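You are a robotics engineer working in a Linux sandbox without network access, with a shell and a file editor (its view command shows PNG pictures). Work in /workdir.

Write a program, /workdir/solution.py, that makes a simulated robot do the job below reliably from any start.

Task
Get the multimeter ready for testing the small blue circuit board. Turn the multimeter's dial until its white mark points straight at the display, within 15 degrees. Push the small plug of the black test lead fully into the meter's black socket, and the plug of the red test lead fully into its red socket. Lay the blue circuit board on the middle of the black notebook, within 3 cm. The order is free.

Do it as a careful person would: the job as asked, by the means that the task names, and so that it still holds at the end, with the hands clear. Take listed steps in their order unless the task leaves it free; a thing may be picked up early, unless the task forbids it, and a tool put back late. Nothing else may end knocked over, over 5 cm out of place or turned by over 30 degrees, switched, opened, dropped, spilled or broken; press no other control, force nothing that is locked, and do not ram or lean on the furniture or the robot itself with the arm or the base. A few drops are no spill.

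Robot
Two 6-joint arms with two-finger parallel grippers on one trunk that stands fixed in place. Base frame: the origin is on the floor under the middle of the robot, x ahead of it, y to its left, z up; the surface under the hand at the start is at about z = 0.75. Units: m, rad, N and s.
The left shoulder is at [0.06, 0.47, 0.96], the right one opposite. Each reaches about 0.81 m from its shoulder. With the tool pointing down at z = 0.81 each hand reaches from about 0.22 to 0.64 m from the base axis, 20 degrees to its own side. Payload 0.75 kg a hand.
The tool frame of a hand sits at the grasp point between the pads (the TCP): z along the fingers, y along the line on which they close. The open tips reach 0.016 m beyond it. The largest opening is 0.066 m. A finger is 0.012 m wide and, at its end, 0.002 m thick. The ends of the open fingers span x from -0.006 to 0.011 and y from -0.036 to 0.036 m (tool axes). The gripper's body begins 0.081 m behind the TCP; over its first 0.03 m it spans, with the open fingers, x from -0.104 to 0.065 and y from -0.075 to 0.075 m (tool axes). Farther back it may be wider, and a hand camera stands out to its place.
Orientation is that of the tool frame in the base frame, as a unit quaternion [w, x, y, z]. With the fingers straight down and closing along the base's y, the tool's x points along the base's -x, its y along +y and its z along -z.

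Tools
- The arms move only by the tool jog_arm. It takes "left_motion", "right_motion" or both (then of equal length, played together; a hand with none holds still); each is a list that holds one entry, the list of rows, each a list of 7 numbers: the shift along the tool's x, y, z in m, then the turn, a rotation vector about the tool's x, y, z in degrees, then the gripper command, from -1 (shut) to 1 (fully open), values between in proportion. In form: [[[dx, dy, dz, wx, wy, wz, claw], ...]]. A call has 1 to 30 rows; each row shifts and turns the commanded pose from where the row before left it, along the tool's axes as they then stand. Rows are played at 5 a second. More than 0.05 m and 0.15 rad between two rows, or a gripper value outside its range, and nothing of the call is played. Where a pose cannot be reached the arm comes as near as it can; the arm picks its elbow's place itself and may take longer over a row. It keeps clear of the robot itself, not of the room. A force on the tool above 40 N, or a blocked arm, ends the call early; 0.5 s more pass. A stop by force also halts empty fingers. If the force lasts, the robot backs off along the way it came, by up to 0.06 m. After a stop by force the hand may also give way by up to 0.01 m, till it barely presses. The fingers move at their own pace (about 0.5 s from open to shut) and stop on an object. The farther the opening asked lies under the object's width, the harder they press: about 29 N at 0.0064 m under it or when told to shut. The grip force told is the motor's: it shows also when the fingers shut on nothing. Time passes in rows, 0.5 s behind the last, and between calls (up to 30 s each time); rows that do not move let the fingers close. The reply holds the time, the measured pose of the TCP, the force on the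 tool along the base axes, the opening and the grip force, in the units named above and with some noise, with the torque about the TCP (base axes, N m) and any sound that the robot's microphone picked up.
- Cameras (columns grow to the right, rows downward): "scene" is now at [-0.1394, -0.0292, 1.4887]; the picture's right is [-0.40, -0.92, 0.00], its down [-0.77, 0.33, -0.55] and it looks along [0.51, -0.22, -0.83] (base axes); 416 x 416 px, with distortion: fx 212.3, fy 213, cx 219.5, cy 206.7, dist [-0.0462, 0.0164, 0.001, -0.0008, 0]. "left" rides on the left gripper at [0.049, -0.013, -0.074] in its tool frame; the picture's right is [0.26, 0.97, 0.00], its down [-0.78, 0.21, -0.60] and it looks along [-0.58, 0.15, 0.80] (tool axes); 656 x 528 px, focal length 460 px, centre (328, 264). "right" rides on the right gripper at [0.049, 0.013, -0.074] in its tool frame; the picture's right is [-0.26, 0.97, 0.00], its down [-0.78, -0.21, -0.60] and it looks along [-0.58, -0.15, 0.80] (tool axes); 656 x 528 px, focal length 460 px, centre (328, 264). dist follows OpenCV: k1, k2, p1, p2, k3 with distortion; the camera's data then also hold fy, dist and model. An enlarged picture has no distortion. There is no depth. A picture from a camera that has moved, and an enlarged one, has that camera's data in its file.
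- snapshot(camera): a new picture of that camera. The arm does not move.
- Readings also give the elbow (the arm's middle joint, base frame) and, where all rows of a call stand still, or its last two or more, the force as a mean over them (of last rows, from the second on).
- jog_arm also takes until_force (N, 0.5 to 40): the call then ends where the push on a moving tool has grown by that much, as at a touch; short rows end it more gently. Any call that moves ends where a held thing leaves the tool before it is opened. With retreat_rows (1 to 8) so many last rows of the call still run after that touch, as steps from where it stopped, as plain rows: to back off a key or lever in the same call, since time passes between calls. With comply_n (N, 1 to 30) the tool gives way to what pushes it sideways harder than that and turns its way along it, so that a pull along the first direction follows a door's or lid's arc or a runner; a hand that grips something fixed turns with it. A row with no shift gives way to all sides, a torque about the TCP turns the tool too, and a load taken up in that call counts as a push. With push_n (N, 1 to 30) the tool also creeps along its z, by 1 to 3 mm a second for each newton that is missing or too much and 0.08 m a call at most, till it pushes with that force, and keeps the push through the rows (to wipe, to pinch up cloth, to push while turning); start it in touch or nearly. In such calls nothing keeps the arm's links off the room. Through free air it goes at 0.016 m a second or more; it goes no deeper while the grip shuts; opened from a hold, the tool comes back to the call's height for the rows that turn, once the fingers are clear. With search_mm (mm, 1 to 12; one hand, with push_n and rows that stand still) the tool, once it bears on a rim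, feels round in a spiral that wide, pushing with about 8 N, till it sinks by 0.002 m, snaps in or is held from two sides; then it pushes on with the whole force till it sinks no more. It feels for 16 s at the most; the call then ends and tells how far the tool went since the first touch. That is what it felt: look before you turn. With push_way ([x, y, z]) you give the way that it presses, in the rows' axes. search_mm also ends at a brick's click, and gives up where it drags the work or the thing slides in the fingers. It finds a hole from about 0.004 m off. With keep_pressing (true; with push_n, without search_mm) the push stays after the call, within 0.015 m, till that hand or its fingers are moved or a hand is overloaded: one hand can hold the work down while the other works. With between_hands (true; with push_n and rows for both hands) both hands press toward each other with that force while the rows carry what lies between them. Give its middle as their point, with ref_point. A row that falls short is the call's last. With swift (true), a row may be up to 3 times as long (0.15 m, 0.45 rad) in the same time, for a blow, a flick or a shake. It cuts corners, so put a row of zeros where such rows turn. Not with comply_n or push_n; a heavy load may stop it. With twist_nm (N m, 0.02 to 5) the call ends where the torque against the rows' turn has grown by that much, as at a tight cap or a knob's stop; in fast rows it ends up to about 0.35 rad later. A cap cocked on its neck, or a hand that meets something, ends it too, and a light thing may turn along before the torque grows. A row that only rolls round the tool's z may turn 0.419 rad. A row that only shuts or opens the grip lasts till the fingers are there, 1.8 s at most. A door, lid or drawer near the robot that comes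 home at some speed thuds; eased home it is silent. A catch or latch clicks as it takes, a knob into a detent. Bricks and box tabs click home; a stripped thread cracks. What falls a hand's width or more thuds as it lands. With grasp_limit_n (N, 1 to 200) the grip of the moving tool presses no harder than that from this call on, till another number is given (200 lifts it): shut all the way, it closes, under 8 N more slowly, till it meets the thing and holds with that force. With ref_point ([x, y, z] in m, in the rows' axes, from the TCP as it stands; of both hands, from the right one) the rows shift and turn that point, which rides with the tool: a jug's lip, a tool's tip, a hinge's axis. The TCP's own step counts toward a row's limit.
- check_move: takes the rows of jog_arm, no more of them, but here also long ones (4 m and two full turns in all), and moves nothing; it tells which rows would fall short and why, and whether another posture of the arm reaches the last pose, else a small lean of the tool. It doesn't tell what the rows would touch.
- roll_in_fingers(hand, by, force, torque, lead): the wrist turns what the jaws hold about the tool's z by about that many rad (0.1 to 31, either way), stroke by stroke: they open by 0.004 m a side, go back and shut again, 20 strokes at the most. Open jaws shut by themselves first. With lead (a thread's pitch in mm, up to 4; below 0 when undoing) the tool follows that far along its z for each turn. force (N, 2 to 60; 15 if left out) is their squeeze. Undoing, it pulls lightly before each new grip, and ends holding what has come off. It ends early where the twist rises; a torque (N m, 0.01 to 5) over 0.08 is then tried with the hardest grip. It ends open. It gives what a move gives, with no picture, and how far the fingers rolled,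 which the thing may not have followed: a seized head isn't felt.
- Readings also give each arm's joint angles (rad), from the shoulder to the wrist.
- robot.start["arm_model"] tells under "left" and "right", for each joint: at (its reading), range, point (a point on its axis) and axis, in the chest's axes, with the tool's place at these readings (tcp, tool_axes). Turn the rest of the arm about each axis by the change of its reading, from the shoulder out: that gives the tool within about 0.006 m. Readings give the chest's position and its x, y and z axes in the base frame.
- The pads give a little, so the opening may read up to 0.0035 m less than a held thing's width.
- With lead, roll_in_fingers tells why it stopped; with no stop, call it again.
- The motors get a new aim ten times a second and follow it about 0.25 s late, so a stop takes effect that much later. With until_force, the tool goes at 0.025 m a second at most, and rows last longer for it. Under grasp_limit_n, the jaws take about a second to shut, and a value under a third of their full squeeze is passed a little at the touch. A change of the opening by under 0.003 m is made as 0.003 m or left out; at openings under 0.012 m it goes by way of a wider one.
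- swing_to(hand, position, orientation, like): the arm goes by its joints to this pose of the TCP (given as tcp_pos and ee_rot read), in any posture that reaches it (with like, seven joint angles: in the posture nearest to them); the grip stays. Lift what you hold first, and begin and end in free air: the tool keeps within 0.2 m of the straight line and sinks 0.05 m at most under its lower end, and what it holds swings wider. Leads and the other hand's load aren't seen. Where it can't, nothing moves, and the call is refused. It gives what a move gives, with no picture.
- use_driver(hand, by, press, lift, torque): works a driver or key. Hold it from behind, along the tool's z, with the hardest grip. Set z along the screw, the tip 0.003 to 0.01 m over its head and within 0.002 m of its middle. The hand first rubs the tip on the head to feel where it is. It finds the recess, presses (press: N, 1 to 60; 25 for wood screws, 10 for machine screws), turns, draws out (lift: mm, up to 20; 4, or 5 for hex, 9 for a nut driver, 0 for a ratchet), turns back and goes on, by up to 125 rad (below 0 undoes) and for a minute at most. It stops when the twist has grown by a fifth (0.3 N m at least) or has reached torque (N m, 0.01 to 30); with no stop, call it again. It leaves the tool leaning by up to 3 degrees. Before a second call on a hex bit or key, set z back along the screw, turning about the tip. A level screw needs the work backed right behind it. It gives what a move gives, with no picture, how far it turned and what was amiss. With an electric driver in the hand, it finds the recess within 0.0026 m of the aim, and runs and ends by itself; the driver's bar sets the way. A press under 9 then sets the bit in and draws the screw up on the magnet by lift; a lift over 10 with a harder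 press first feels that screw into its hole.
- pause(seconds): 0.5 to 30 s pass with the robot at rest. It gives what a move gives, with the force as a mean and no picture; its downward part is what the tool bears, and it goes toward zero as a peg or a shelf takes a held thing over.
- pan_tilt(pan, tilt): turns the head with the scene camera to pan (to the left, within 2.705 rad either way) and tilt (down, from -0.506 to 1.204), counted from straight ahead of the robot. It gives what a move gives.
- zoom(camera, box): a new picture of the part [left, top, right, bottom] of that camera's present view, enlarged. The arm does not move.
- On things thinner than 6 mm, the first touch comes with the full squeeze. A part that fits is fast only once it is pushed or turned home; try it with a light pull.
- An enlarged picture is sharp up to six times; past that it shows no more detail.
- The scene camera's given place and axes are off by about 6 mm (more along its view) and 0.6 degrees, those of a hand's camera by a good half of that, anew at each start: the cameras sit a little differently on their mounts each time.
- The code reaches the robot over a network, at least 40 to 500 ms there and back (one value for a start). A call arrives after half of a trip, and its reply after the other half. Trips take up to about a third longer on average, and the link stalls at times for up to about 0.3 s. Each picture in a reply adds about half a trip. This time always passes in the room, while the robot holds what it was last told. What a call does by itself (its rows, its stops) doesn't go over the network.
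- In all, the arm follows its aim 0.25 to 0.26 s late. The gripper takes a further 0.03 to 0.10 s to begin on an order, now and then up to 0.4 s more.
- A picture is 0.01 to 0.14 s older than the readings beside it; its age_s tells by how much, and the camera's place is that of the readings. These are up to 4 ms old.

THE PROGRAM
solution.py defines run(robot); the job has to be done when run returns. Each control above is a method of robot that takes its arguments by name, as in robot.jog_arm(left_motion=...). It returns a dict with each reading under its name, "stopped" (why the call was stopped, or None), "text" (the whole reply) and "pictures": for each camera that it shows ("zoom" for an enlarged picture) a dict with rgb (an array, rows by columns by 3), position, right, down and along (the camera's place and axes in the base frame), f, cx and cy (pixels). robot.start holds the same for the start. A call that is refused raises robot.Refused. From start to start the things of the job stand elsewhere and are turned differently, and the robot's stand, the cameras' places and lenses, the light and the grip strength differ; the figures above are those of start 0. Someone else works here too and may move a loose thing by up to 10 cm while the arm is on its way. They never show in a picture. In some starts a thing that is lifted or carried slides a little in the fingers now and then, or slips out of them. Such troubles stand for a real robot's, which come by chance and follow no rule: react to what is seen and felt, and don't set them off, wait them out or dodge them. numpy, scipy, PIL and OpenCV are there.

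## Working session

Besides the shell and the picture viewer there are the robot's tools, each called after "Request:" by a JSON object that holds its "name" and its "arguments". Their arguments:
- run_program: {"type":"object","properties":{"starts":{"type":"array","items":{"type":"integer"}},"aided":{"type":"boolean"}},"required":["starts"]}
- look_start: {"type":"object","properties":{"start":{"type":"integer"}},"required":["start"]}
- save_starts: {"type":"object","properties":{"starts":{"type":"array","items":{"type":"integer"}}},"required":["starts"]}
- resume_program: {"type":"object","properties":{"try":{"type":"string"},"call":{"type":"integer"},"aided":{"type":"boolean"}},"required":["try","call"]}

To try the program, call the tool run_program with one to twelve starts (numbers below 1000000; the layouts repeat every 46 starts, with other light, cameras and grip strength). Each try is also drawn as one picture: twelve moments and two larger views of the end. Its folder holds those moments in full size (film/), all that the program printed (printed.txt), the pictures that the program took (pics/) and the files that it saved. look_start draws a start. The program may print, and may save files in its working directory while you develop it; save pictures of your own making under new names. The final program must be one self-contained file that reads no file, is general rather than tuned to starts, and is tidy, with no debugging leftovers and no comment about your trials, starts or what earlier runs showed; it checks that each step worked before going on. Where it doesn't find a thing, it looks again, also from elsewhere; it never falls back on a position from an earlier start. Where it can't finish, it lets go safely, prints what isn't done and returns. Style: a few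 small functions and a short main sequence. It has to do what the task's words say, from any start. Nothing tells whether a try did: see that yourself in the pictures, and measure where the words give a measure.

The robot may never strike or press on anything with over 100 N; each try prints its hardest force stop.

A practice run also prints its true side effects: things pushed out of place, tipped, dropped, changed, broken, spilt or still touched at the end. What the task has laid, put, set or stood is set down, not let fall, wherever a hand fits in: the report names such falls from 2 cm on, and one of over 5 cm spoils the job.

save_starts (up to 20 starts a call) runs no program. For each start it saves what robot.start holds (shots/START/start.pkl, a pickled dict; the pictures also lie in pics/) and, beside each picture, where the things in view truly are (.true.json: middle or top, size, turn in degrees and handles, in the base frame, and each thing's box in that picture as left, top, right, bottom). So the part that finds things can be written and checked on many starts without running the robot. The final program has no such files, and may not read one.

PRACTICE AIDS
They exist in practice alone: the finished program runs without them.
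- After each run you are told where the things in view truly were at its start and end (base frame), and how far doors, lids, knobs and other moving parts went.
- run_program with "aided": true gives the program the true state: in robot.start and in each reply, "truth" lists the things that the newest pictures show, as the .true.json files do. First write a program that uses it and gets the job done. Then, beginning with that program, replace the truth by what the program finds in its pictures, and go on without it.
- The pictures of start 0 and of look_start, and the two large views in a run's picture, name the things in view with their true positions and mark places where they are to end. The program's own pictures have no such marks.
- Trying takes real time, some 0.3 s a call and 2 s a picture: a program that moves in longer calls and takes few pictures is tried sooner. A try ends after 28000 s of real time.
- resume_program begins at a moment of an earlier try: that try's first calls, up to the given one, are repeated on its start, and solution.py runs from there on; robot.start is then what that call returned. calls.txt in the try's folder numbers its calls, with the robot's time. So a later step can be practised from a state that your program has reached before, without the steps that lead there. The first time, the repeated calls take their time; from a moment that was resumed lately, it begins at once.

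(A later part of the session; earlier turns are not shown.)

```bash
cd /workdir; cat dev/geo.py dev/dbg.py dev/meter.py dev/shape.py
```

```text
from contextlib import suppress
from itertools import product

import cv2
import numpy as np
from scipy.ndimage import gaussian_filter1d
from scipy.optimize import least_squares
from scipy.spatial.transform import Rotation

MM = 0.001
DESK = 0.75
UP = np.array([0.0, 0.0, 1.0])
PLATE_EDGE, PLATE_TOP = 0.18, 0.83


class Trouble(Exception):
    """A step went wrong and may be tried again."""


def cheapest(options, lack):
    """Of tuples that begin with a cost, the rest of the cheapest."""
    options = sorted(options, key=lambda option: option[0])
    if not options:
        raise Trouble(lack)
    return options[0][1:]


def frame(origin=(0, 0, 0), axes=np.eye(3)):
    pose = np.eye(4)
    pose[:3, :3], pose[:3, 3] = axes, origin
    return pose


def turn(axis, degrees):
    return frame(axes=Rotation.from_euler(axis, degrees, degrees=True).as_matrix())


def level(origin, yaw=0.0):
    return frame(origin) @ turn("z", yaw)


def heading(pose):
    return np.degrees(np.arctan2(pose[1, 0], pose[0, 0]))


def inverse(pose):
    return np.linalg.inv(pose)


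def apply(pose, points):
    return np.asarray(points, float) @ pose[:3, :3].T + pose[:3, 3]


def nudged(pose, step):
    """The pose shifted by step[:3] and turned by step[3:], in its own axes."""
    return pose @ frame(step[:3], Rotation.from_rotvec(step[3:]).as_matrix())


def step_to(pose, goal):
    change = inverse(pose) @ goal
    return np.r_[change[:3, 3], Rotation.from_matrix(change[:3, :3]).as_rotvec()]


def wrap(degrees):
    return (degrees + 180) % 360 - 180


def norm(vector):
    return np.linalg.norm(vector, axis=-1)


def grid(*spans):
    return np.reshape(np.meshgrid(*[np.linspace(*span) for span in spans]), (len(spans), -1)).T


def raised(pose, height):
    return frame(height * UP) @ pose


def downward(yaw, tilt=0.0):
    """Tool axes with the fingers down, the camera facing along yaw, the tips tilted forward."""
    return turn("z", yaw) @ turn("y", 180 - tilt)


class View:
    """A picture with its camera."""

    def __init__(self, picture, shift=0.0):
        axes = np.column_stack([picture["right"], picture["down"], picture["along"]])
        self.pose = frame(picture["position"] + shift, Rotation.from_matrix(axes).as_matrix())
        self.rgb = np.asarray(picture["rgb"], np.float32)
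        self.f, self.centre = picture["f"], np.array([picture["cx"], picture["cy"]])
        self.size = np.array(self.rgb.shape[1::-1])

    def project(self, points):
        local = apply(inverse(self.pose), points)
        return self.centre + self.f * local[..., :2] / np.maximum(local[..., 2:], MM)

    def on_plane(self, pixels, plane):
        """Where the rays through these pixels meet a frame's plane z = 0, in that frame."""
        camera = inverse(plane) @ self.pose
        flat = (np.asarray(pixels) - self.centre) / self.f
        rays = np.concatenate([flat, np.ones_like(flat[..., :1])], -1) @ camera[:3, :3].T
        return camera[:3, 3] - rays * camera[2, 3] / rays[..., 2:]

    def plan(self, plane, half, pitch, hiders=()):
        """The plane z = 0 of a frame as seen from straight above, and where it is in view."""
        xs, ys = (np.arange(-round(h / pitch), round(h / pitch) + 1) * pitch for h in half)
        points = apply(plane, np.dstack([*np.meshgrid(xs, -ys), np.zeros((len(ys), len(xs)))]))
        pixels = self.project(points).astype(np.float32)
        blur = 0.4 * self.f * pitch / norm(plane[:3, 3] - self.pose[:3, 3])
        source = cv2.GaussianBlur(self.rgb, (0, 0), max(blur, 0.3))
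        image = cv2.remap(source, pixels, None, cv2.INTER_LINEAR, borderMode=cv2.BORDER_REPLICATE)
        free = np.ones(self.size[::-1], np.uint8)
        for part in hiders:
            cv2.fillConvexPoly(free, cv2.convexHull(np.int32(self.project(part))), 0)
        rays = self.pose[:3, 3] - points
        past_plate = points[..., 0] + rays[..., 0] * (PLATE_TOP - points[..., 2]) / rays[..., 2] > PLATE_EDGE
        return image, (cv2.remap(free, pixels, None, cv2.INTER_NEAREST) > 0) & past_plate


def plan_point(image, pixels, pitch):
    """Plan pixels (column, row) as points of the plan's frame."""
    flat = (np.asarray(pixels, float) - (np.array(image.shape[1::-1]) - 1) / 2) * [pitch, -pitch]
    return np.concatenate([flat, np.zeros_like(flat[..., :1])], -1)


def trace(*words):
    print(*words)


def show(pose):
    return f"{np.round(pose[:3, 3] * 1e3, 1)} yaw {heading(pose):.1f} z {np.round(pose[:3, 2], 3)}"


def draw(view, pose, parts, hiders=(), image=None, colour=(0, 255, 0)):
    image = np.ascontiguousarray(np.clip(view.rgb, 0, 255).astype(np.uint8)) if image is None else image
    points, normals = outline(view, pose, parts, hiders)
    for p in view.project(apply(pose, points)):
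        cv2.circle(image, np.int32(p * 8), 10, colour, -1, cv2.LINE_AA, 3)
    return image

FACE_Z = DESK + 26 * MM
FACE_HALF = (34 * MM, 68 * MM)
FACE_PITCH = 0.25 * MM
BAR_TOP = 11 * MM
SOCKETS = {"red": np.array([14, -34, 0.7]) * MM, "black": np.array([14, -48, 0.7]) * MM}
# What is printed on the meter: word, left, right, foot and top in tenths of a mm from the dial's axis.
WORDS = [("Corvitap", -221, -59, 586, 622), ("MX", 151, 221, 587, 621), ("CONT", -40, 41, 232, 254),
         ("20V", -206, -137, 159, 185), ("200", 132, 185, 162, 183), ("2V", -266, -220, 16, 42),
         ("20k", 203, 254, 19, 40), ("OFF", -208, -132, -185, -158), ("DIODE", 132, 211, -181, -162),
         ("250", -273, -211, -337, -310), ("V", -201, -173, -337, -310), ("MAX", -165, -82, -337, -310),
         ("V", -49, -20, -344, -313), ("DIGITAL", -241, -118, -422, -401), ("COM", -54, 35, -476, -450),
         ("MULTIMETER", -282, -74, -460, -437), ("2000", -275, -207, -496, -474), ("COUNT", -196, -82, -496, -474)]


def arc(x, y, radius, first=0, last=360):
    angles = np.radians(np.linspace(first, last, 40))
    return np.column_stack([x + radius * np.cos(angles), y + radius * np.sin(angles)])


def meter_sketch(half, pitch):
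    """A drawing of the meter's face from straight above, in grey."""
    image = np.full((2001, 2001), 160, np.uint8)

    def line(points, grey=200, width=0.75):
        pixels = [np.int32(np.round(np.multiply(points, [10, -10]) + 1000))]
        cv2.polylines(image, pixels, False, grey, round(width * 10)) if width else cv2.fillPoly(image, pixels, grey)

    def box(left, low, right, high):
        return [(left, low), (right, low), (right, high), (left, high), (left, low)]

    line(box(-33.3, -57.8, 33.3, 65.7), 62, 0)
    line(box(-24.5, 36.4, 24.5, 56.3), 160, 0)
    line(box(-29.4, -25.3, 29.4, 30.2))
    line([(20, -32.8), (25.5, -32.8), (25.5, -46.4), (20, -46.4)])
    for first, last in [(121, 193), (77, 103), (-13, 59), (-58, -32)]:
        line(arc(0, 0, 19.7, first, last), 170, 0.6)
    for angle in range(-45, 226, 45):
        line([arc(0, 0, radius, angle)[0] for radius in (17.2, 19)], 200, 1.0)
    for x, y, radius, grey in [(14, -34, 5.1, 100), (14, -34, 2.2, 10), (14, -48, 2.2, 10)]:
        line(arc(x, y, radius), grey, 0)
    for word, left, right, low, high in WORDS:
        text = cv2.putText(np.zeros((200, 1200), np.uint8), word, (20, 150), cv2.FONT_HERSHEY_SIMPLEX, 4, 150, 19)
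        x, y, width, height = cv2.boundingRect(text)
        place = image[1000 - high:1000 - low, 1000 + left:1000 + right]
        place += cv2.resize(text[y:y + height, x:x + width], place.shape[::-1], interpolation=cv2.INTER_AREA)
    above = View(dict(rgb=np.dstack([image] * 3), position=UP, right=[1, 0, 0], down=[0, -1, 0], along=-UP,
                      f=10000, cx=1000, cy=1000))
    return above.plan(np.eye(4), half, pitch)[0]


def detail(image, pitch, size):
    """Log brightness without what is wider than size."""
    grey = np.log(image.mean(-1) + 25)
    return grey - cv2.GaussianBlur(grey, (0, 0), size / pitch)


def subpixel_peak(scores):
    _, top, _, (x, y) = cv2.minMaxLoc(scores)
    if not (0 < x < scores.shape[1] - 1 and 0 < y < scores.shape[0] - 1):
        return 0.0, np.zeros(2)
    cuts = np.array([scores[y, x - 1:x + 2], scores[y - 1:y + 2, x]])
    bend = np.minimum(cuts[:, 0] - 2 * cuts[:, 1] + cuts[:, 2], -1e-6)
    return top, [x, y] + (cuts[:, 0] - cuts[:, 2]) / (2 * bend) - (len(scores) - 1) / 2


class Face:
    """The meter's face as a pattern of patches by which its pose is found in a picture."""

    PATCH = 16

    def __init__(self):
        self.pattern = detail(meter_sketch(FACE_HALF, FACE_PITCH), FACE_PITCH, 2 * MM)
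        spots = plan_point(self.pattern, np.dstack(np.indices(self.pattern.shape)[::-1]), FACE_PITCH) / MM
        mask = (norm(spots) > 20) & (abs(spots[..., 0]) < 30.5) & (abs(spots[..., 1] - 4) < 58)
        corners = cv2.goodFeaturesToTrack(self.pattern, 120, 0.02, 12, mask=np.uint8(mask), blockSize=13)
        self.corners = np.int32(corners[:, 0])

    def matches(self, view, pose, reach):
        """Points of the face and the pixels at which the view shows them."""
        pad = round(reach / FACE_PITCH) + self.PATCH
        image, seen = view.plan(pose, np.add(FACE_HALF, pad * FACE_PITCH), FACE_PITCH)
        now = detail(image, FACE_PITCH, 2 * MM)
        pairs = []
        for corner in self.corners:
            x, y = corner
            patch = cv2.getRectSubPix(self.pattern, (2 * self.PATCH + 1,) * 2, (float(x), float(y)))
            window = now[y:y + 2 * pad + 1, x:x + 2 * pad + 1]
            score, shift = subpixel_peak(cv2.matchTemplate(window, patch, cv2.TM_CCOEFF_NORMED))
            if score > 0.62 and seen[int(y + pad + shift[1]), int(x + pad + shift[0])]:
                pairs.append([corner, corner + shift])
        points = plan_point(self.pattern, np.reshape(pairs, (-1, 2, 2)), FACE_PITCH)
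        return points[:, 0], view.project(apply(pose, points[:, 1]))

    def track(self, view, pose, reaches=(6 * MM, 3 * MM, 1.5 * MM, 1 * MM)):
        """The face's pose in the view, from a guess, and the number of patches that agree."""
        guess, agree = pose, 0
        for reach in reaches:
            points, pixels = self.matches(view, pose, reach)
            if len(points) < 5:
                return guess, 0
            scale = norm(pose[:3, 3] - view.pose[:3, 3]) / view.f

            def misses(step):
                moved = nudged(pose, step)
                prior = step_to(guess, moved) / [0.1, 0.1, 0.1, 0.3, 0.3, 0.3]
                return np.r_[(view.project(apply(moved, points)) - pixels).ravel() * scale / (reach / 6), prior]

            fit = least_squares(misses, np.zeros(6), loss="cauchy", x_scale=[1, 1, 1, 20, 20, 20])
            pose = nudged(pose, fit.x)
            agree = np.sum(norm(view.project(apply(pose, points)) - pixels) * scale < 0.35 * MM)
        return pose, agree


def spot_meter(view, guess, reach, yaws, heights=(0,)):
    """Score and pose of the best likeness of the meter's face within reach of a guess."""
    def features(image):
        return np.tanh(4 * detail(cv2.GaussianBlur(image, (0, 0), 0.8), MM, 3 * MM))

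    template, found = features(meter_sketch((0.05, 0.08), MM))[15:-15, 18:-18], []
    template -= template.mean()
    energy = np.sum(template ** 2)
    for plane in (raised(guess, height) for height in heights):
        image, seen = view.plan(plane, (reach + 0.075,) * 2, MM)
        image = features(image) * seen
        for yaw in yaws:
            matrix = cv2.getRotationMatrix2D((np.array(image.shape) - 1) / 2, -float(yaw), 1)
            turned = cv2.warpAffine(image, matrix, image.shape)
            spread = cv2.boxFilter(turned ** 2, -1, template.shape[::-1], normalize=False)[65:-65, 32:-32]
            scores = cv2.matchTemplate(turned, template, cv2.TM_CCORR) / np.sqrt((spread + 0.1 * energy) * energy)
            _, score, _, pixel = cv2.minMaxLoc(scores)
            found.append((score, plane @ turn("z", yaw) @ frame(plan_point(scores, pixel, MM))))
    return max(found, key=lambda entry: entry[0])


def mark_direction(view, meter):
    """The yaw of the dial's white mark in the meter's frame, or None where it does not show."""
    yaws = np.arange(360)
    spots = grid((9 * MM, 14.5 * MM, 12), (-2 * MM, 2 * MM, 3), (BAR_TOP, BAR_TOP, 1))
    pixels = np.float32([view.project(apply(meter @ turn("z", yaw), spots)) for yaw in yaws])
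    shade = cv2.remap(np.log(view.rgb.min(-1) + 25), pixels, None, cv2.INTER_LINEAR).reshape(-1, 3, 12)
    stripe = np.percentile(shade[:, 1] - np.maximum(shade[:, 0], shade[:, 2]), 25, axis=1)
    stripe = gaussian_filter1d(stripe, 2, mode="wrap")
    trace("mark", np.argmax(stripe), round(stripe.max(), 2))
    return np.argmax(stripe) if stripe.max() > 0.15 else None


def ring(radius, level, axis=2, lift=0.0):
    """A circle round the z axis (or, raised by lift, round the x axis), given in mm."""
    x, y = arc(0, 0, radius, 0, 351).T
    points = [x, y, 0 * x + level] if axis == 2 else [0 * x + level, x, y + lift]
    return np.column_stack(points) * MM


def finger_parts(width):
    """The two fingers as convex point sets in the tool's frame."""
    half = width / MM / 2 + 1
    slices = [(-2.3, 7.9, 2.0, 16), (-11.0, 17.9, 18.0, -29)]
    finger = np.array([[x, half + y, z] for front, back, thick, z in slices
                       for x in (front, back) for y in (0, thick)]) * MM
    return [finger * [1, -1, 1], finger]


def finger_edges(width):
    """Points along the fingers' edges, from their tips to the gripper's body."""
    shares = np.r_[0:0.3:6j, 0.5:2.1:6j][:, None, None]
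    return np.vstack([*np.vstack([part[:4] + shares * (part[4:] - part[:4]) for part in finger_parts(width)])])


def hull_of(view, points):
    pixels = view.project(points)
    order = cv2.convexHull(np.float32(pixels), returnPoints=False).ravel()
    return np.r_[order, order[0]], pixels


def covered(view, parts, pixels, margin=0.0):
    """Which pixels lie within the outline of one of the convex parts."""
    inside = np.zeros(pixels.shape[:-1], bool)
    for part in parts:
        order, corners = hull_of(view, part)
        edges = np.diff(corners[order], axis=0)
        normals = edges[:, ::-1] * [1, -1] / (norm(edges)[:, None] + 1e-9)
        inside |= (pixels @ normals.T - np.sum(corners[order[:-1]] * normals, 1)).max(-1) < margin
    return inside


def outline(view, pose, parts, hiders=(), count=60):
    """Points of a body that form its outline in a view, and the outward normals there."""
    placed = [apply(pose, part) for part in parts]
    points, normals = [], []
    for k, part in enumerate(parts):
        order, corners = hull_of(view, placed[k])
        edges = np.diff(corners[order], axis=0)
        lengths = np.r_[0, np.cumsum(norm(edges))]
        stations = (np.arange(count) + 0.5) / count * lengths[-1]
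        edge = edges[np.searchsorted(lengths, stations) - 1]
        on = np.column_stack([np.interp(stations, lengths, column) for column in part[order].T])
        pixels = view.project(apply(pose, on))
        free = ~covered(view, placed[:k] + placed[k + 1:], pixels, 1) & ~covered(view, hiders, pixels, 3)
        free &= ((pixels > 2) & (pixels < view.size - 3)).all(1)
        points.append(on[free])
        normals.append((edge[:, ::-1] * [1, -1] / norm(edge)[:, None])[free])
    return np.vstack(points), np.vstack(normals)


def edges_near(shade, pixels, normals, reach):
    """How far along each normal the shade falls off most steeply, and by how much."""
    along = np.linspace(-reach, reach, 41)
    spots = np.float32(pixels[:, None] + normals[:, None] * along[:, None])
    profile = cv2.remap(shade, spots, None, cv2.INTER_LINEAR, borderMode=cv2.BORDER_REPLICATE)
    fall = -gaussian_filter1d(profile, 1.5, order=1, mode="nearest") * 3.8
    peak = np.argmax(fall * np.exp(-0.5 * (along / reach) ** 2), 1).clip(1, 39)
    low, top, high = (fall[range(len(peak)), peak + k] for k in (-1, 0, 1))
    fine = np.clip((low - high) / (2 * np.minimum(low - 2 * top + high, -1e-6)), -1, 1)
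    return along[peak] + fine * reach / 20, np.clip(top, 0, None)


def fit_outline(view, shade, guess, parts, spread, reaches, hiders=()):
    """Moves a body from its guessed pose, by about `spread` at most, till its outline lies on the
    edges of `shade` (1 on the body, 0 off it). Gives the pose and the share of outline that fits."""
    pose = guess
    scale = view.f / norm(apply(guess, parts[0][0]) - view.pose[:3, 3])
    for reach in np.multiply(reaches, scale):
        points, normals = outline(view, pose, parts, hiders)
        if len(points) < 10:
            return guess, 0.0
        pixels = view.project(apply(pose, points))
        smooth = cv2.GaussianBlur(shade, (0, 0), max(0.6, reach / 20))
        shifts, strength = edges_near(smooth, pixels, normals, max(reach, 5))
        weight = np.clip(strength / 0.25 - 0.3, 0, 1)

        def off(step):
            return np.sum((view.project(apply(nudged(pose, step), points)) - pixels) * normals, 1) - shifts

        def misses(step):
            soft = np.arcsinh(off(step) / (reach / 8)) * weight
            return np.r_[soft, step_to(guess, nudged(pose, step)) / spread]

        step = least_squares(misses, np.zeros(6), x_scale=np.array(spread), max_nfev=15).x
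        fits = np.mean((abs(off(step)) < max(0.25 * MM * scale, 1.2)) * weight)
        pose = nudged(pose, step)
    return pose, fits
```

```bash
cd /workdir; cat dev/plug.py dev/held.py dev/arm.py
```

```text
def block(length, width, height):
    return grid((-length / 2, length / 2, 2), (-width / 2, width / 2, 2), (0, height, 2)) * MM


CAP = [ring(4.04, 14.95), ring(4.5, 14.38)]
PLUG = [np.vstack([ring(4.04, 0), ring(4.5, 0.57), *CAP]),
        np.vstack([ring(3.89, 2, 0, 10.5), ring(3.53, 11.95, 0, 10.5), ring(2.36, 17.8, 0, 10.5)])]
BOARD = [block(42, 32, 2)]
NOTEBOOK = [block(155, 210, 13)]
COVER = DESK + 13 * MM


def shade_of(rgb, colour):
    """1 where a picture has the colour, 0 where it has not."""
    red, green, blue = np.moveaxis(cv2.GaussianBlur(rgb, (0, 0), 0.6) + 12, -1, 0)
    redness = np.clip(((red - green) / (red + green) - 0.13) / 0.2, 0, 1)
    blueness = np.clip(((blue - red) / (blue + red) - 0.05) / 0.15, 0, 1) * np.clip((blue - green) / 15, 0, 1)
    greenness = np.clip(((green - red) / (green + red) - 0.17) / 0.15, 0, 1)
    brightness = red / np.percentile(red, 85)
    return {"red": redness, "blue": blueness,
            "black": np.clip((0.62 - brightness) / 0.3, 0, 1) * (1 - redness) * (1 - greenness),
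            "dark": np.clip((0.85 - brightness) / 0.3, 0, 1) * (1 - redness) * (1 - blueness)}[colour]


def spot_body(view, colour, guess, parts, turns, reach, pitch, hiders=()):
    """Score and pose of the best likeness of a body's silhouette within reach of a guess."""
    plane = frame(guess[:3, 3])
    shadows = [[view.on_plane(view.project(apply(guess @ turned, part)), plane)[:, :2] for part in parts]
               for turned in turns]
    side = int(max(abs(shadow).max() for shadow in sum(shadows, [])) / pitch) + 6
    image, seen = view.plan(plane, (reach + side * pitch,) * 2, pitch, hiders)
    shade = np.where(seen, shade_of(image, colour), 0.4).astype(np.float32)
    found = []
    for turned, shadow in zip(turns, shadows):
        mask = np.zeros((2 * side + 1,) * 2, np.uint8)
        for points in shadow:
            cv2.fillConvexPoly(mask, cv2.convexHull(np.int32((points * [1, -1] / pitch + side) * 16)), 1, shift=4)
        rim = cv2.dilate(mask, cv2.getStructuringElement(cv2.MORPH_ELLIPSE, (11, 11))) - mask
        scores = cv2.matchTemplate(shade, np.float32(mask / mask.sum() - rim / rim.sum()), cv2.TM_CCORR)
        _, score, _, pixel = cv2.minMaxLoc(scores)
        found.append((score, frame(plan_point(scores, pixel, pitch)) @ guess @ turned))
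    return max(found, key=lambda entry: entry[0])


def yawed(step, last=360):
    return [turn("z", yaw) for yaw in range(0, last, step)]


def plug_likenesses(view, colour, hiders=()):
    """What looks like a plug in a wide view of the desk, as scores and poses."""
    plane = frame([0.34, 0, DESK + 8 * MM])
    image, seen = view.plan(plane, (0.2, 0.4), MM, hiders)
    shade = shade_of(image, colour) * seen
    blobs = cv2.GaussianBlur(shade, (0, 0), 3.5) - cv2.GaussianBlur(shade, (0, 0), 14)
    rows, columns = np.nonzero((blobs == cv2.dilate(blobs, np.ones((15, 15)))) & (blobs > 0.25))
    places = apply(plane, plan_point(image, np.column_stack([columns, rows]), MM)) - 8 * MM * UP
    return [spot_body(view, colour, frame(place), PLUG, yawed(20), 12 * MM, 0.7 * MM, hiders) for place in places]


def edge_field(view, point):
    """Strength and doubled direction of a picture's edges, faint ones too, and the pixels a mm at a point."""
    scale = MM * view.f / norm(point - view.pose[:3, 3])
    smooth = cv2.GaussianBlur(np.sqrt(view.rgb + 4), (0, 0), max(0.1 * scale, 0.8))
    down, right = np.gradient(smooth * scale, axis=(0, 1))
    field = np.sum((right + 1j * down) ** 2, -1)
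    field /= cv2.GaussianBlur(abs(field), (0, 0), 0.3 * scale) + 1.0
    return np.float32(np.dstack([field.real, field.imag])), scale


def edges_of(view, pose, layers):
    """Points and doubled normals of a body's outlines. A layer is a list of parts and what may hide them."""
    points, normals = (np.vstack(each) for each in zip(*[outline(view, pose, *layer) for layer in layers]))
    return points, np.column_stack([normals[:, 0] ** 2 - normals[:, 1] ** 2, 2 * normals[:, 0] * normals[:, 1]])


def fit_edges(view, guess, layers, spread):
    """The mean edge strength and the pose, near a guess, at which a body's outlines lie best along edges."""
    (field, scale), random = edge_field(view, guess[:3, 3]), np.random.default_rng(0)
    mean, cover = np.zeros(6), np.diag(np.square(spread))
    for blur in np.geomspace(0.18, 0.05, 13):
        points, doubled = edges_of(view, nudged(guess, mean), layers)
        if len(points) < 30:
            return 0.0, guess
        steps = random.multivariate_normal(mean, cover, 2500)
        moved = points @ Rotation.from_rotvec(-steps[:, 3:]).as_matrix() + steps[:, None, :3]
        pixels = np.float32(view.project(apply(guess, moved)))
        found = cv2.remap(cv2.GaussianBlur(field, (0, 0), blur * scale), pixels, None, cv2.INTER_LINEAR)
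        scores = np.mean(np.sum(found * doubled, -1), 1)
        best = steps[np.argsort(0.004 * norm(steps / spread) ** 2 - scores)[:30]]
        mean, cover = best.mean(0), 2.8 * np.cov(best.T)
    return scores.max(), nudged(guess, mean)


PIN = np.vstack([ring(1.87, 0), ring(1.87, -10.3)])
NECK = np.array([0, 0, 11 * MM])
CORE = np.vstack([grid((0, 0, 1), (0, 0, 1), (3, 13, 3)), grid((6, 15, 4), (-1.5, 1.5, 2), (10.5, 10.5, 1))]) * MM


def plug_layers(parts, hiders):
    return [([part - NECK for part in parts], hiders)] + [([rim - NECK for rim in rims], (), 40) for rims in (CAP[:1], CAP)]


def fit_plug(view, guess, parts, hiders, spread):
    """A score and the plug's pose by its outline and its cap's rims, whatever lies behind it."""
    score, pose = fit_edges(view, guess @ frame(NECK), plug_layers(parts, hiders), np.array(spread))
    return score, pose @ frame(-NECK)


def resting(yaw, roll):
    """The pose of a plug that rests on the plane z = 0, rolled about its lead."""
    pose = turn("z", yaw) @ turn("x", roll)
    return frame(-apply(pose, NECK) * [1, 1, 0] - apply(pose, PLUG[0])[:, 2].min() * UP) @ pose


def search_plug(view, colour, guesses, reach, hiders):
    """The best score and pose of a plug that differs from one of the guesses by a shift within reach."""
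    field, scale = edge_field(view, guesses[0][:3, 3])
    shade = np.float32(shade_of(view.rgb, colour))
    near = cv2.dilate(shade, np.ones((int(2 * scale) | 1,) * 2))
    hidden = covered(view, hiders, np.dstack(np.indices(near.shape)[::-1]), scale / 2)
    field = cv2.GaussianBlur(field * (near * ~hidden)[..., None], (0, 0), 0.4 * scale)
    shade[hidden] = 0.9

    def sample(image, pose, points, shifts=np.zeros((1, 2))):
        pixels = np.float32(view.project(apply(pose, points)) + shifts[:, None])
        return cv2.remap(image, pixels, None, cv2.INTER_LINEAR)

    shifts, found = grid(*[(-reach, reach, int(reach / (0.3 * MM)))] * 2) * scale / MM, []
    for guess in guesses:
        neck = guess @ frame(NECK)
        points, doubled = edges_of(view, neck, plug_layers(PLUG, ()))
        scores = np.mean(np.sum(sample(field, neck, points[::2], shifts) * doubled[::2], -1), 1)
        scores *= 1 + sample(shade, guess, CORE, shifts).mean(1)
        way = view.on_plane(view.project(neck[:3, 3]) + shifts[np.argmax(scores)], frame(neck[:3, 3]))
        found.append((scores.max(), frame(way) @ guess))
    found = sorted(found, key=lambda entry: -entry[0])[:4]
    fits = [fit_plug(view, pose, PLUG, hiders, [MM, MM, MM, 0.12, 0.12, 0.08]) for _, pose in found]
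    fits = [(score * (1 + sample(shade, pose, CORE).mean()) / 2, pose) for score, pose in fits]
    return max(fits, key=lambda fit: fit[0])


JOINTS = [0, 1, 3, 4, 5, 6]
OPENING = 66 * MM
REACH = 0.59
TIP = np.array([2.8, 0.0, 16.0]) * MM
WRIST = np.array([0.0, 0.0, -0.2])
WIGGLE = np.array([0, 0, 0, 0, 0, 0.025])
FRICTION = np.array([2, 19.5, 4.5, 0, 0, 0]) * 0.001
STIFFNESS = np.array([43, 265, 227, 10, 37, 10.4])
HAND = np.vstack([grid((-0.104, 0.065, 9), (-0.075, 0.075, 8), (-0.081, -0.16, 3)),
                  grid((0.03, 0.07, 3), (-0.03, 0.03, 3), (-0.058, 0, 1))])


def gap(points, blocks):
    """How near points come to any of the blocks (pose, half sizes); below zero inside one."""
    beyond = np.array([abs(apply(inverse(block), points)) - half for block, half in blocks])
    return np.min(norm(np.maximum(beyond, 0)) + np.minimum(beyond.max(-1), 0))


class Arm:
    """One arm. `aim` holds its commanded joint angles, `q` the measured ones; with `offsets`
    added these give `pose`, where the tool truly is."""

    def __init__(self, robot, name):
        self.robot, self.name = robot, name
        model = robot.start["arm_model"][name]
        chest = frame(robot.start["chest position"], np.transpose(robot.start["chest axes"]))
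        self.zero = np.array(model["at"])[JOINTS]
        self.limits = np.array(model["range"])[JOINTS]
        self.points = apply(chest, np.array(model["point"])[JOINTS])
        axes = np.array(model["axis"])[JOINTS] @ chest[:3, :3].T
        self.axes = axes / norm(axes)[:, None]
        self.tool = chest @ frame(model["tcp"], Rotation.from_matrix(np.transpose(model["tool_axes"])).as_matrix())
        self.shoulder, self.sense = self.points[1], np.sign(self.axes[0, 2])
        self.offsets, self.mount, self.calibrated = np.zeros(6), np.zeros(3), False
        self.sag = np.array([0, -11, 2, 0, -4, -5]) * 0.001
        self.claw, self.gripped_at, self.snapped = 1.0, None, False
        self.read(robot.start)
        self.aim = self.q
        self.lens = View(robot.start["pictures"][name])
        self.lens.pose = inverse(self.forward(self.q)[0]) @ self.lens.pose

    def read(self, reply):
        w, x, y, z = reply[self.name + "_ee_rot"]
        self.q = np.array(reply[self.name + "_joint angles"])[JOINTS]
        self.refine(frame(reply[self.name + "_tcp_pos"], Rotation.from_quat([x, y, z, w]).as_matrix()))
        self.width = reply[self.name + "_width"]
        self.snapped |= "snap" in reply.get("text", "")
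        self.reply = reply
        trace("HEARD", [l for l in reply.get("text", "").split("\n") if "heard" in l]) if "heard" in reply.get("text", "") else 0
        self.force = np.array(reply[self.name + "_ft_force"])  # dbg

    def refine(self, told):
        """Brings the measured joint angles into line with a reading of the tool's pose."""
        pose, jacobian = self.forward(self.q)
        weights = np.array([4, 4, 4, 0.7, 0.7, 0.7]) * 3
        system = np.vstack([jacobian * weights[:, None], np.eye(6)])
        self.q = self.q + np.linalg.lstsq(system, np.r_[step_to(pose, told) * weights, np.zeros(6)], rcond=None)[0]

    def forward(self, q):
        """The tool's pose at these joint angles, and the Jacobian in the tool's axes."""
        pose, axes, points = np.eye(4), [], []
        for axis, point, angle in zip(self.axes, self.points, q - self.zero):
            axes.append(pose[:3, :3] @ axis)
            points.append(apply(pose, point))
            rotation = cv2.Rodrigues(axis * angle)[0]
            pose = pose @ frame(point - rotation @ point, rotation)
        pose = pose @ self.tool
        shifts = np.cross(axes, pose[:3, 3] - points)
        return pose, np.hstack([shifts @ pose[:3, :3], np.array(axes) @ pose[:3, :3]]).T

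    def pose_at(self, q):
        return self.forward(q + self.offsets)[0]

    @property
    def pose(self):
        return self.pose_at(self.q)

    @property
    def fingers(self):
        return [apply(self.pose, part) for part in finger_parts(self.width)]

    def bearing(self, point):
        out = point - self.shoulder
        return np.degrees(np.arctan2(out[1], out[0]))

    def slack(self, pose):
        """How much farther out the wrist could be."""
        return REACH - norm(apply(pose, WRIST) - self.shoulder)

    def strain(self, pose):
        """A cost for working with a stretched arm."""
        return max(1 - self.slack(pose) / 0.08, 0) ** 2

    def joints_for(self, goal, near=None):
        """Elbow-up joint readings for a pose, or None where it is out of reach."""
        if self.slack(goal) < -6 * MM:
            return None
        bearing = self.bearing(apply(goal, WRIST))
        q = np.radians([bearing * self.sense, 30, 70, 0, 75, wrap(bearing + 180 - heading(goal)) * self.sense])
        q = q if near is None else near + self.offsets
        for _ in range(30):
            pose, jacobian = self.forward(q)
            miss = step_to(pose, goal)
            if norm(miss) < 1e-5:
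                q = q - self.offsets
                inside = (q > self.limits[:, 0] + 0.03) & (q < self.limits[:, 1] - 0.03)
                return q if inside.all() and q[4] > 0.25 else None
            q = q + np.clip(np.linalg.solve(jacobian, miss), -0.3, 0.3)
        return None

    def reaches(self, pose, blocks, room=0.012):
        return self.slack(pose) > 0 and self.clearance(pose, blocks) > room and self.joints_for(pose) is not None

    def clearance(self, pose, blocks):
        """How near the hand's body and the forearm come to a block."""
        spread = grid((-0.04, 0.04, 2), (-0.04, 0.04, 2), (-0.04, 0, 1))
        forearm = np.linspace(apply(pose, WRIST), self.shoulder + 0.15 * UP, 12)[:, None] + spread
        return gap(np.vstack([apply(pose, HAND), *forearm]), blocks)

    def play(self, aims):
        """Sends joint angles as rows of steps, and tells whether all were played."""
        rows = []
        for aim in aims:
            step = step_to(self.forward(self.aim)[0], self.forward(aim)[0])
            for part in np.linspace(self.aim, aim, int(max(norm(step[:3]) / 0.04, norm(step[3:]) / 0.135)) + 2)[1:]:
                step = step_to(self.forward(self.aim)[0], self.forward(part)[0])
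                rows.append([*step[:3].tolist(), *np.degrees(step[3:]).tolist(), float(self.claw)])
                self.aim = part
        for first in range(0, len(rows), 30):
            self.read(self.robot.jog_arm(**{self.name + "_motion": [rows[first:first + 30]]}))
            note("jog", arm=self.name, aim=self.aim, q=self.q, force=self.force, torque=self.reply[self.name + "_ft_torque"], sag=self.sag.copy(), J=self.forward(self.q), line=len(LOG))
            if self.reply["stopped"]:
                trace("STOP", self.name, self.force, round(self.slack(self.pose), 3), self.reply["stopped"])
                self.aim = self.q
                return False
        return True

    def move(self, aims):
        """A stop is trouble, except near the end with a stretched arm, whose friction reads as a force."""
        if not self.play(aims):
            short = norm(self.pose[:3, 3] - self.pose_at(aims[-1])[:3, 3])
            if "force" not in self.reply["stopped"] or self.slack(self.pose) > 0.07 or short > 0.03:
                raise Trouble(f"the {self.name} arm was stopped: {self.reply['stopped']}")

    def solve(self, goal, near=None):
        q = self.joints_for(goal, near)
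        if q is None:
            raise Trouble(f"a place is out of the {self.name} arm's reach")
        return q

    def between(self, start, end):
        """Joint angles from one set to another, with the tool on a straight line where it can be."""
        places = np.linspace(self.pose_at(start)[:3, 3], self.pose_at(end)[:3, 3], 11)
        path = np.linspace(start, end, 11)
        straight = [self.joints_for(frame(place, self.pose_at(q)[:3, :3]), q) for q, place in zip(path, places)]
        return list(path if any(q is None for q in straight) else straight)[1:]

    def lifted(self, q, height):
        """Joint angles with the tool raised to a height: straight up, or else by the shoulder alone."""
        pose = self.pose_at(q)
        rise = max(height - pose[2, 3], 0)
        straight = self.joints_for(raised(pose, rise), q)
        return q - np.eye(6)[1] * rise / norm((pose[:3, 3] - self.shoulder)[:2]) if straight is None else straight

    def follow(self, path, pace=1.0):
        """Runs along a path through free air and comes to rest."""
        path = np.vstack([self.aim, path + self.sag])
        poses = [self.forward(q)[0] for q in path]
        steps = np.array([step_to(a, b) for a, b in zip(poses, poses[1:])])
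        lengths = np.max([norm(steps[:, :3]) / 0.035, norm(steps[:, 3:]) / 0.13,
                          abs(np.diff(path, axis=0)[:, :3]).max(1) / 0.07], 0)
        stations = np.r_[0, np.cumsum(lengths)] / pace
        rows = np.linspace(0, stations[-1], int(stations[-1]) + 2)[1:]
        self.move([*np.column_stack([np.interp(rows, stations, angles) for angles in path.T]), *[path[-1]] * 3])
        self.aim = self.q + self.sag + np.clip(self.aim - self.q - self.sag, -FRICTION - 0.008, FRICTION + 0.008)
        self.sag[3:] = (self.aim - self.q)[3:]

    def travel(self, goal, blocks, pace=1.0):
        """Goes to a pose by the lowest way that keeps the hand and what it holds off the blocks."""
        end, below = self.solve(goal), np.vstack([finger_edges(self.width), TIP + [0, 0, 0.01]])
        for height in DESK + np.array([0.06, 0.09, 0.13, 0.2]):
            up, over = self.lifted(self.q, height), self.lifted(end, height)
            across = self.between(up, over)
            poses = [self.pose_at(q) for q in across[:-1]]
            if min(min(self.clearance(pose, blocks), gap(apply(pose, below), blocks)) for pose in poses) > 12 * MM:
                break
        trace("  travel", self.name, round(height, 2), show(goal))
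        self.follow(self.between(self.q, up) + across + self.between(over, end), pace)

    def rise(self, height):
        self.follow(self.between(self.q, self.lifted(self.q, self.pose[2, 3] + height + 8 * MM)), 0.4)

    def turn_joints(self, change):
        """A short exact move, in which each sticky joint's command leads it by its friction. The last
        rows roll the tool to and fro, as the motors take no notice of a very small step."""
        before, jacobian = self.q, self.forward(self.q)[1]
        lead = self.aim - self.q
        edge = self.sag + FRICTION * np.sign(change)
        start = self.q + np.where((abs(lead - edge) > FRICTION / 3) & (change != 0), edge, lead)
        aims = np.linspace(start, start + change, int(norm(jacobian[:3] @ change) / 0.008) + 2)
        self.move([*aims, aims[-1] + WIGGLE, aims[-1]])
        moved = (self.q - before) * np.sign(change) > 0.002
        self.sag += 0.5 * moved * np.clip(self.aim - self.q - edge, -0.005, 0.005)
        self.sag[3:] = (self.aim - self.q)[3:]

    def glide(self, goal):
        self.turn_joints(self.solve(goal, self.q) - self.q)
        trace("   glide", np.round((apply(self.pose, TIP) - apply(goal, TIP)) * 1e3, 1), np.round((self.aim - self.q) * 1e3, 1))

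    def nudge(self, point, target):
        """Brings a point of the tool to a target near by, with the shoulder and the smooth wrist joints."""
        miss = target - apply(self.pose, point)
        joints = [1, 3, 4] if abs(miss[2]) > 0.7 * MM else [3, 4]
        rates = np.array([apply(self.pose_at(self.q + 0.001 * np.eye(6)[k]), point) - apply(self.pose, point) for k in joints])
        self.turn_joints(np.linalg.lstsq(rates.T / 0.001, miss, rcond=None)[0] @ np.eye(6)[joints])
        trace("   nudge", np.round(miss * 1e3, 1), np.round((apply(self.pose, point) - target) * 1e3, 1), np.round((self.aim - self.q) * 1e3, 1))

    def settle(self, goal, tolerance=MM, point=TIP):
        if norm(step_to(self.pose, goal) / [0.008, 0.008, 0.008, 0.04, 0.04, 0.04]) > 1:
            self.glide(goal)
        for _ in range(4):
            if norm((apply(self.pose, point) - apply(goal, point)) * [1, 1, 0.5]) < tolerance:
                break
            self.nudge(point, apply(goal, point))

    def press(self, point, force, aims):
        """Plays joint angles with so much added that a point of the tool pushes with a force."""
        pose, jacobian = self.forward(self.q)
        force = force @ pose[:3, :3]
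        return self.play(aims + np.r_[force, np.cross(point, force)] @ jacobian / STIFFNESS)

    def relax(self):
        self.play([self.q + self.sag] * 2)

    def grip(self, width):
        self.claw = np.clip(2 * width / OPENING - 1, -1, 1)
        self.gripped_at, self.snapped = self.pose, False
        self.play([self.aim] * 3)

    def release(self, width):
        """Opens to a width, draws the fingers up and clear, and opens them fully."""
        self.grip(width)
        self.rise(0.03)
        self.grip(OPENING)

    def look(self, point=None, zoom=1.0):
        """A picture from the hand's camera, whole or enlarged round a point."""
        if point is None:
            picture = spy(self.robot.snapshot(camera=self.name))["pictures"][self.name]
        else:
            half = self.lens.size / zoom / 2
            middle = self.lens.project(apply(inverse(self.pose), point) - self.mount)
            middle = np.clip(middle, half, self.lens.size - half)
            corners = np.int32([*(middle - half), *(middle + half)]).tolist()
            picture = spy(self.robot.zoom(camera=self.name, box=corners))["pictures"]["zoom"]
        view = View(picture)
        self.refine(view.pose @ inverse(self.lens.pose))
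        view.pose = self.pose @ frame(self.mount) @ self.lens.pose
        return view

    def viewpoints(self, target, blocks, distance, slant=28):
        """Reachable poses that show a target beside the fingertips, the steepest first."""
        ray = turn("y", -slant)[:3, 2]
        found = []
        for lean, spin in product((-20, -5, 10, 25), (0, 55, -55, 110, -110)):
            axes = frame(target) @ downward(self.bearing(target), lean) @ turn("z", spin)
            for stretch in (1, 1.3, 1.6):
                pose = axes @ frame(-self.lens.pose[:3, 3] - ray * distance * stretch)
                if gap(apply(pose, np.vstack(finger_parts(OPENING))), blocks) > 0.03 and self.reaches(pose, blocks, 0.03):
                    found.append((axes[2, :3] @ ray + 0.001 * abs(spin) + self.strain(pose) / 5 + (stretch - 1) / 5, pose))
                    break
        return [pose for flatness, pose in sorted(found, key=lambda entry: entry[0]) if flatness < -0.4]

    def fit_mount(self, views):
        """Finds the camera's shift on its mount from the open fingertips in several pictures."""
        bright = np.log(np.max([view.rgb.mean(-1) for view in views], 0) + 25)
        tips = [np.vstack([part[:4], (part[:4] + part[4:]) / 2]) for part in finger_parts(OPENING)]
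        roots = [np.vstack([0.55 * part[:4] + 0.45 * part[4:], part[4:]]) for part in finger_parts(OPENING)]
        fits = [fit_outline(self.lens, -bright, frame(start), tips, [0.01] * 3 + [0.001] * 3,
                            np.array([6, 4, 2, 1, 1]) * MM, roots)
                for start in np.array([[0, 0, 0], [0, -4, 0], [0, 4, 0], [-4, 0, 0], [4, 0, 0]]) * MM]
        self.mount = -max(fits, key=lambda fit: fit[1])[0][:3, 3]
        trace("mount", self.name, np.round(self.mount * 1e3, 1), np.round([f[1] for f in fits], 2))

    def fit_offsets(self, sights, meter):
        """Fits the joints' offsets so that all sights (q, meter from the camera's mount) show one
        level meter near the given one. Gives that meter."""
        def misses(x):
            pose = meter @ level([*x[6:8], 0], np.degrees(x[8]))
            steps = [step_to(pose, self.forward(q + x[:6])[0] @ frame(self.mount) @ seen) for q, seen in sights]
            prior = x / [0.03, 0.01, 0.015, 0.05, 0.05, 0.05, 0.008, 0.008, 1]
            return np.r_[np.ravel(np.divide(steps, [0.7 * MM] * 3 + [0.006] * 3)), prior]

        fit = least_squares(misses, np.r_[self.offsets, np.zeros(3)], loss="soft_l1", f_scale=2, x_scale=0.01)
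        trace("offsets", np.round(fit.x * 1e3, 1), np.round(abs(fit.fun[:-9]).reshape(-1, 6).max(1), 1))
        self.offsets = fit.x[:6]
        return meter @ level([*fit.x[6:8], 0], np.degrees(fit.x[8])), abs(fit.fun).max()
```

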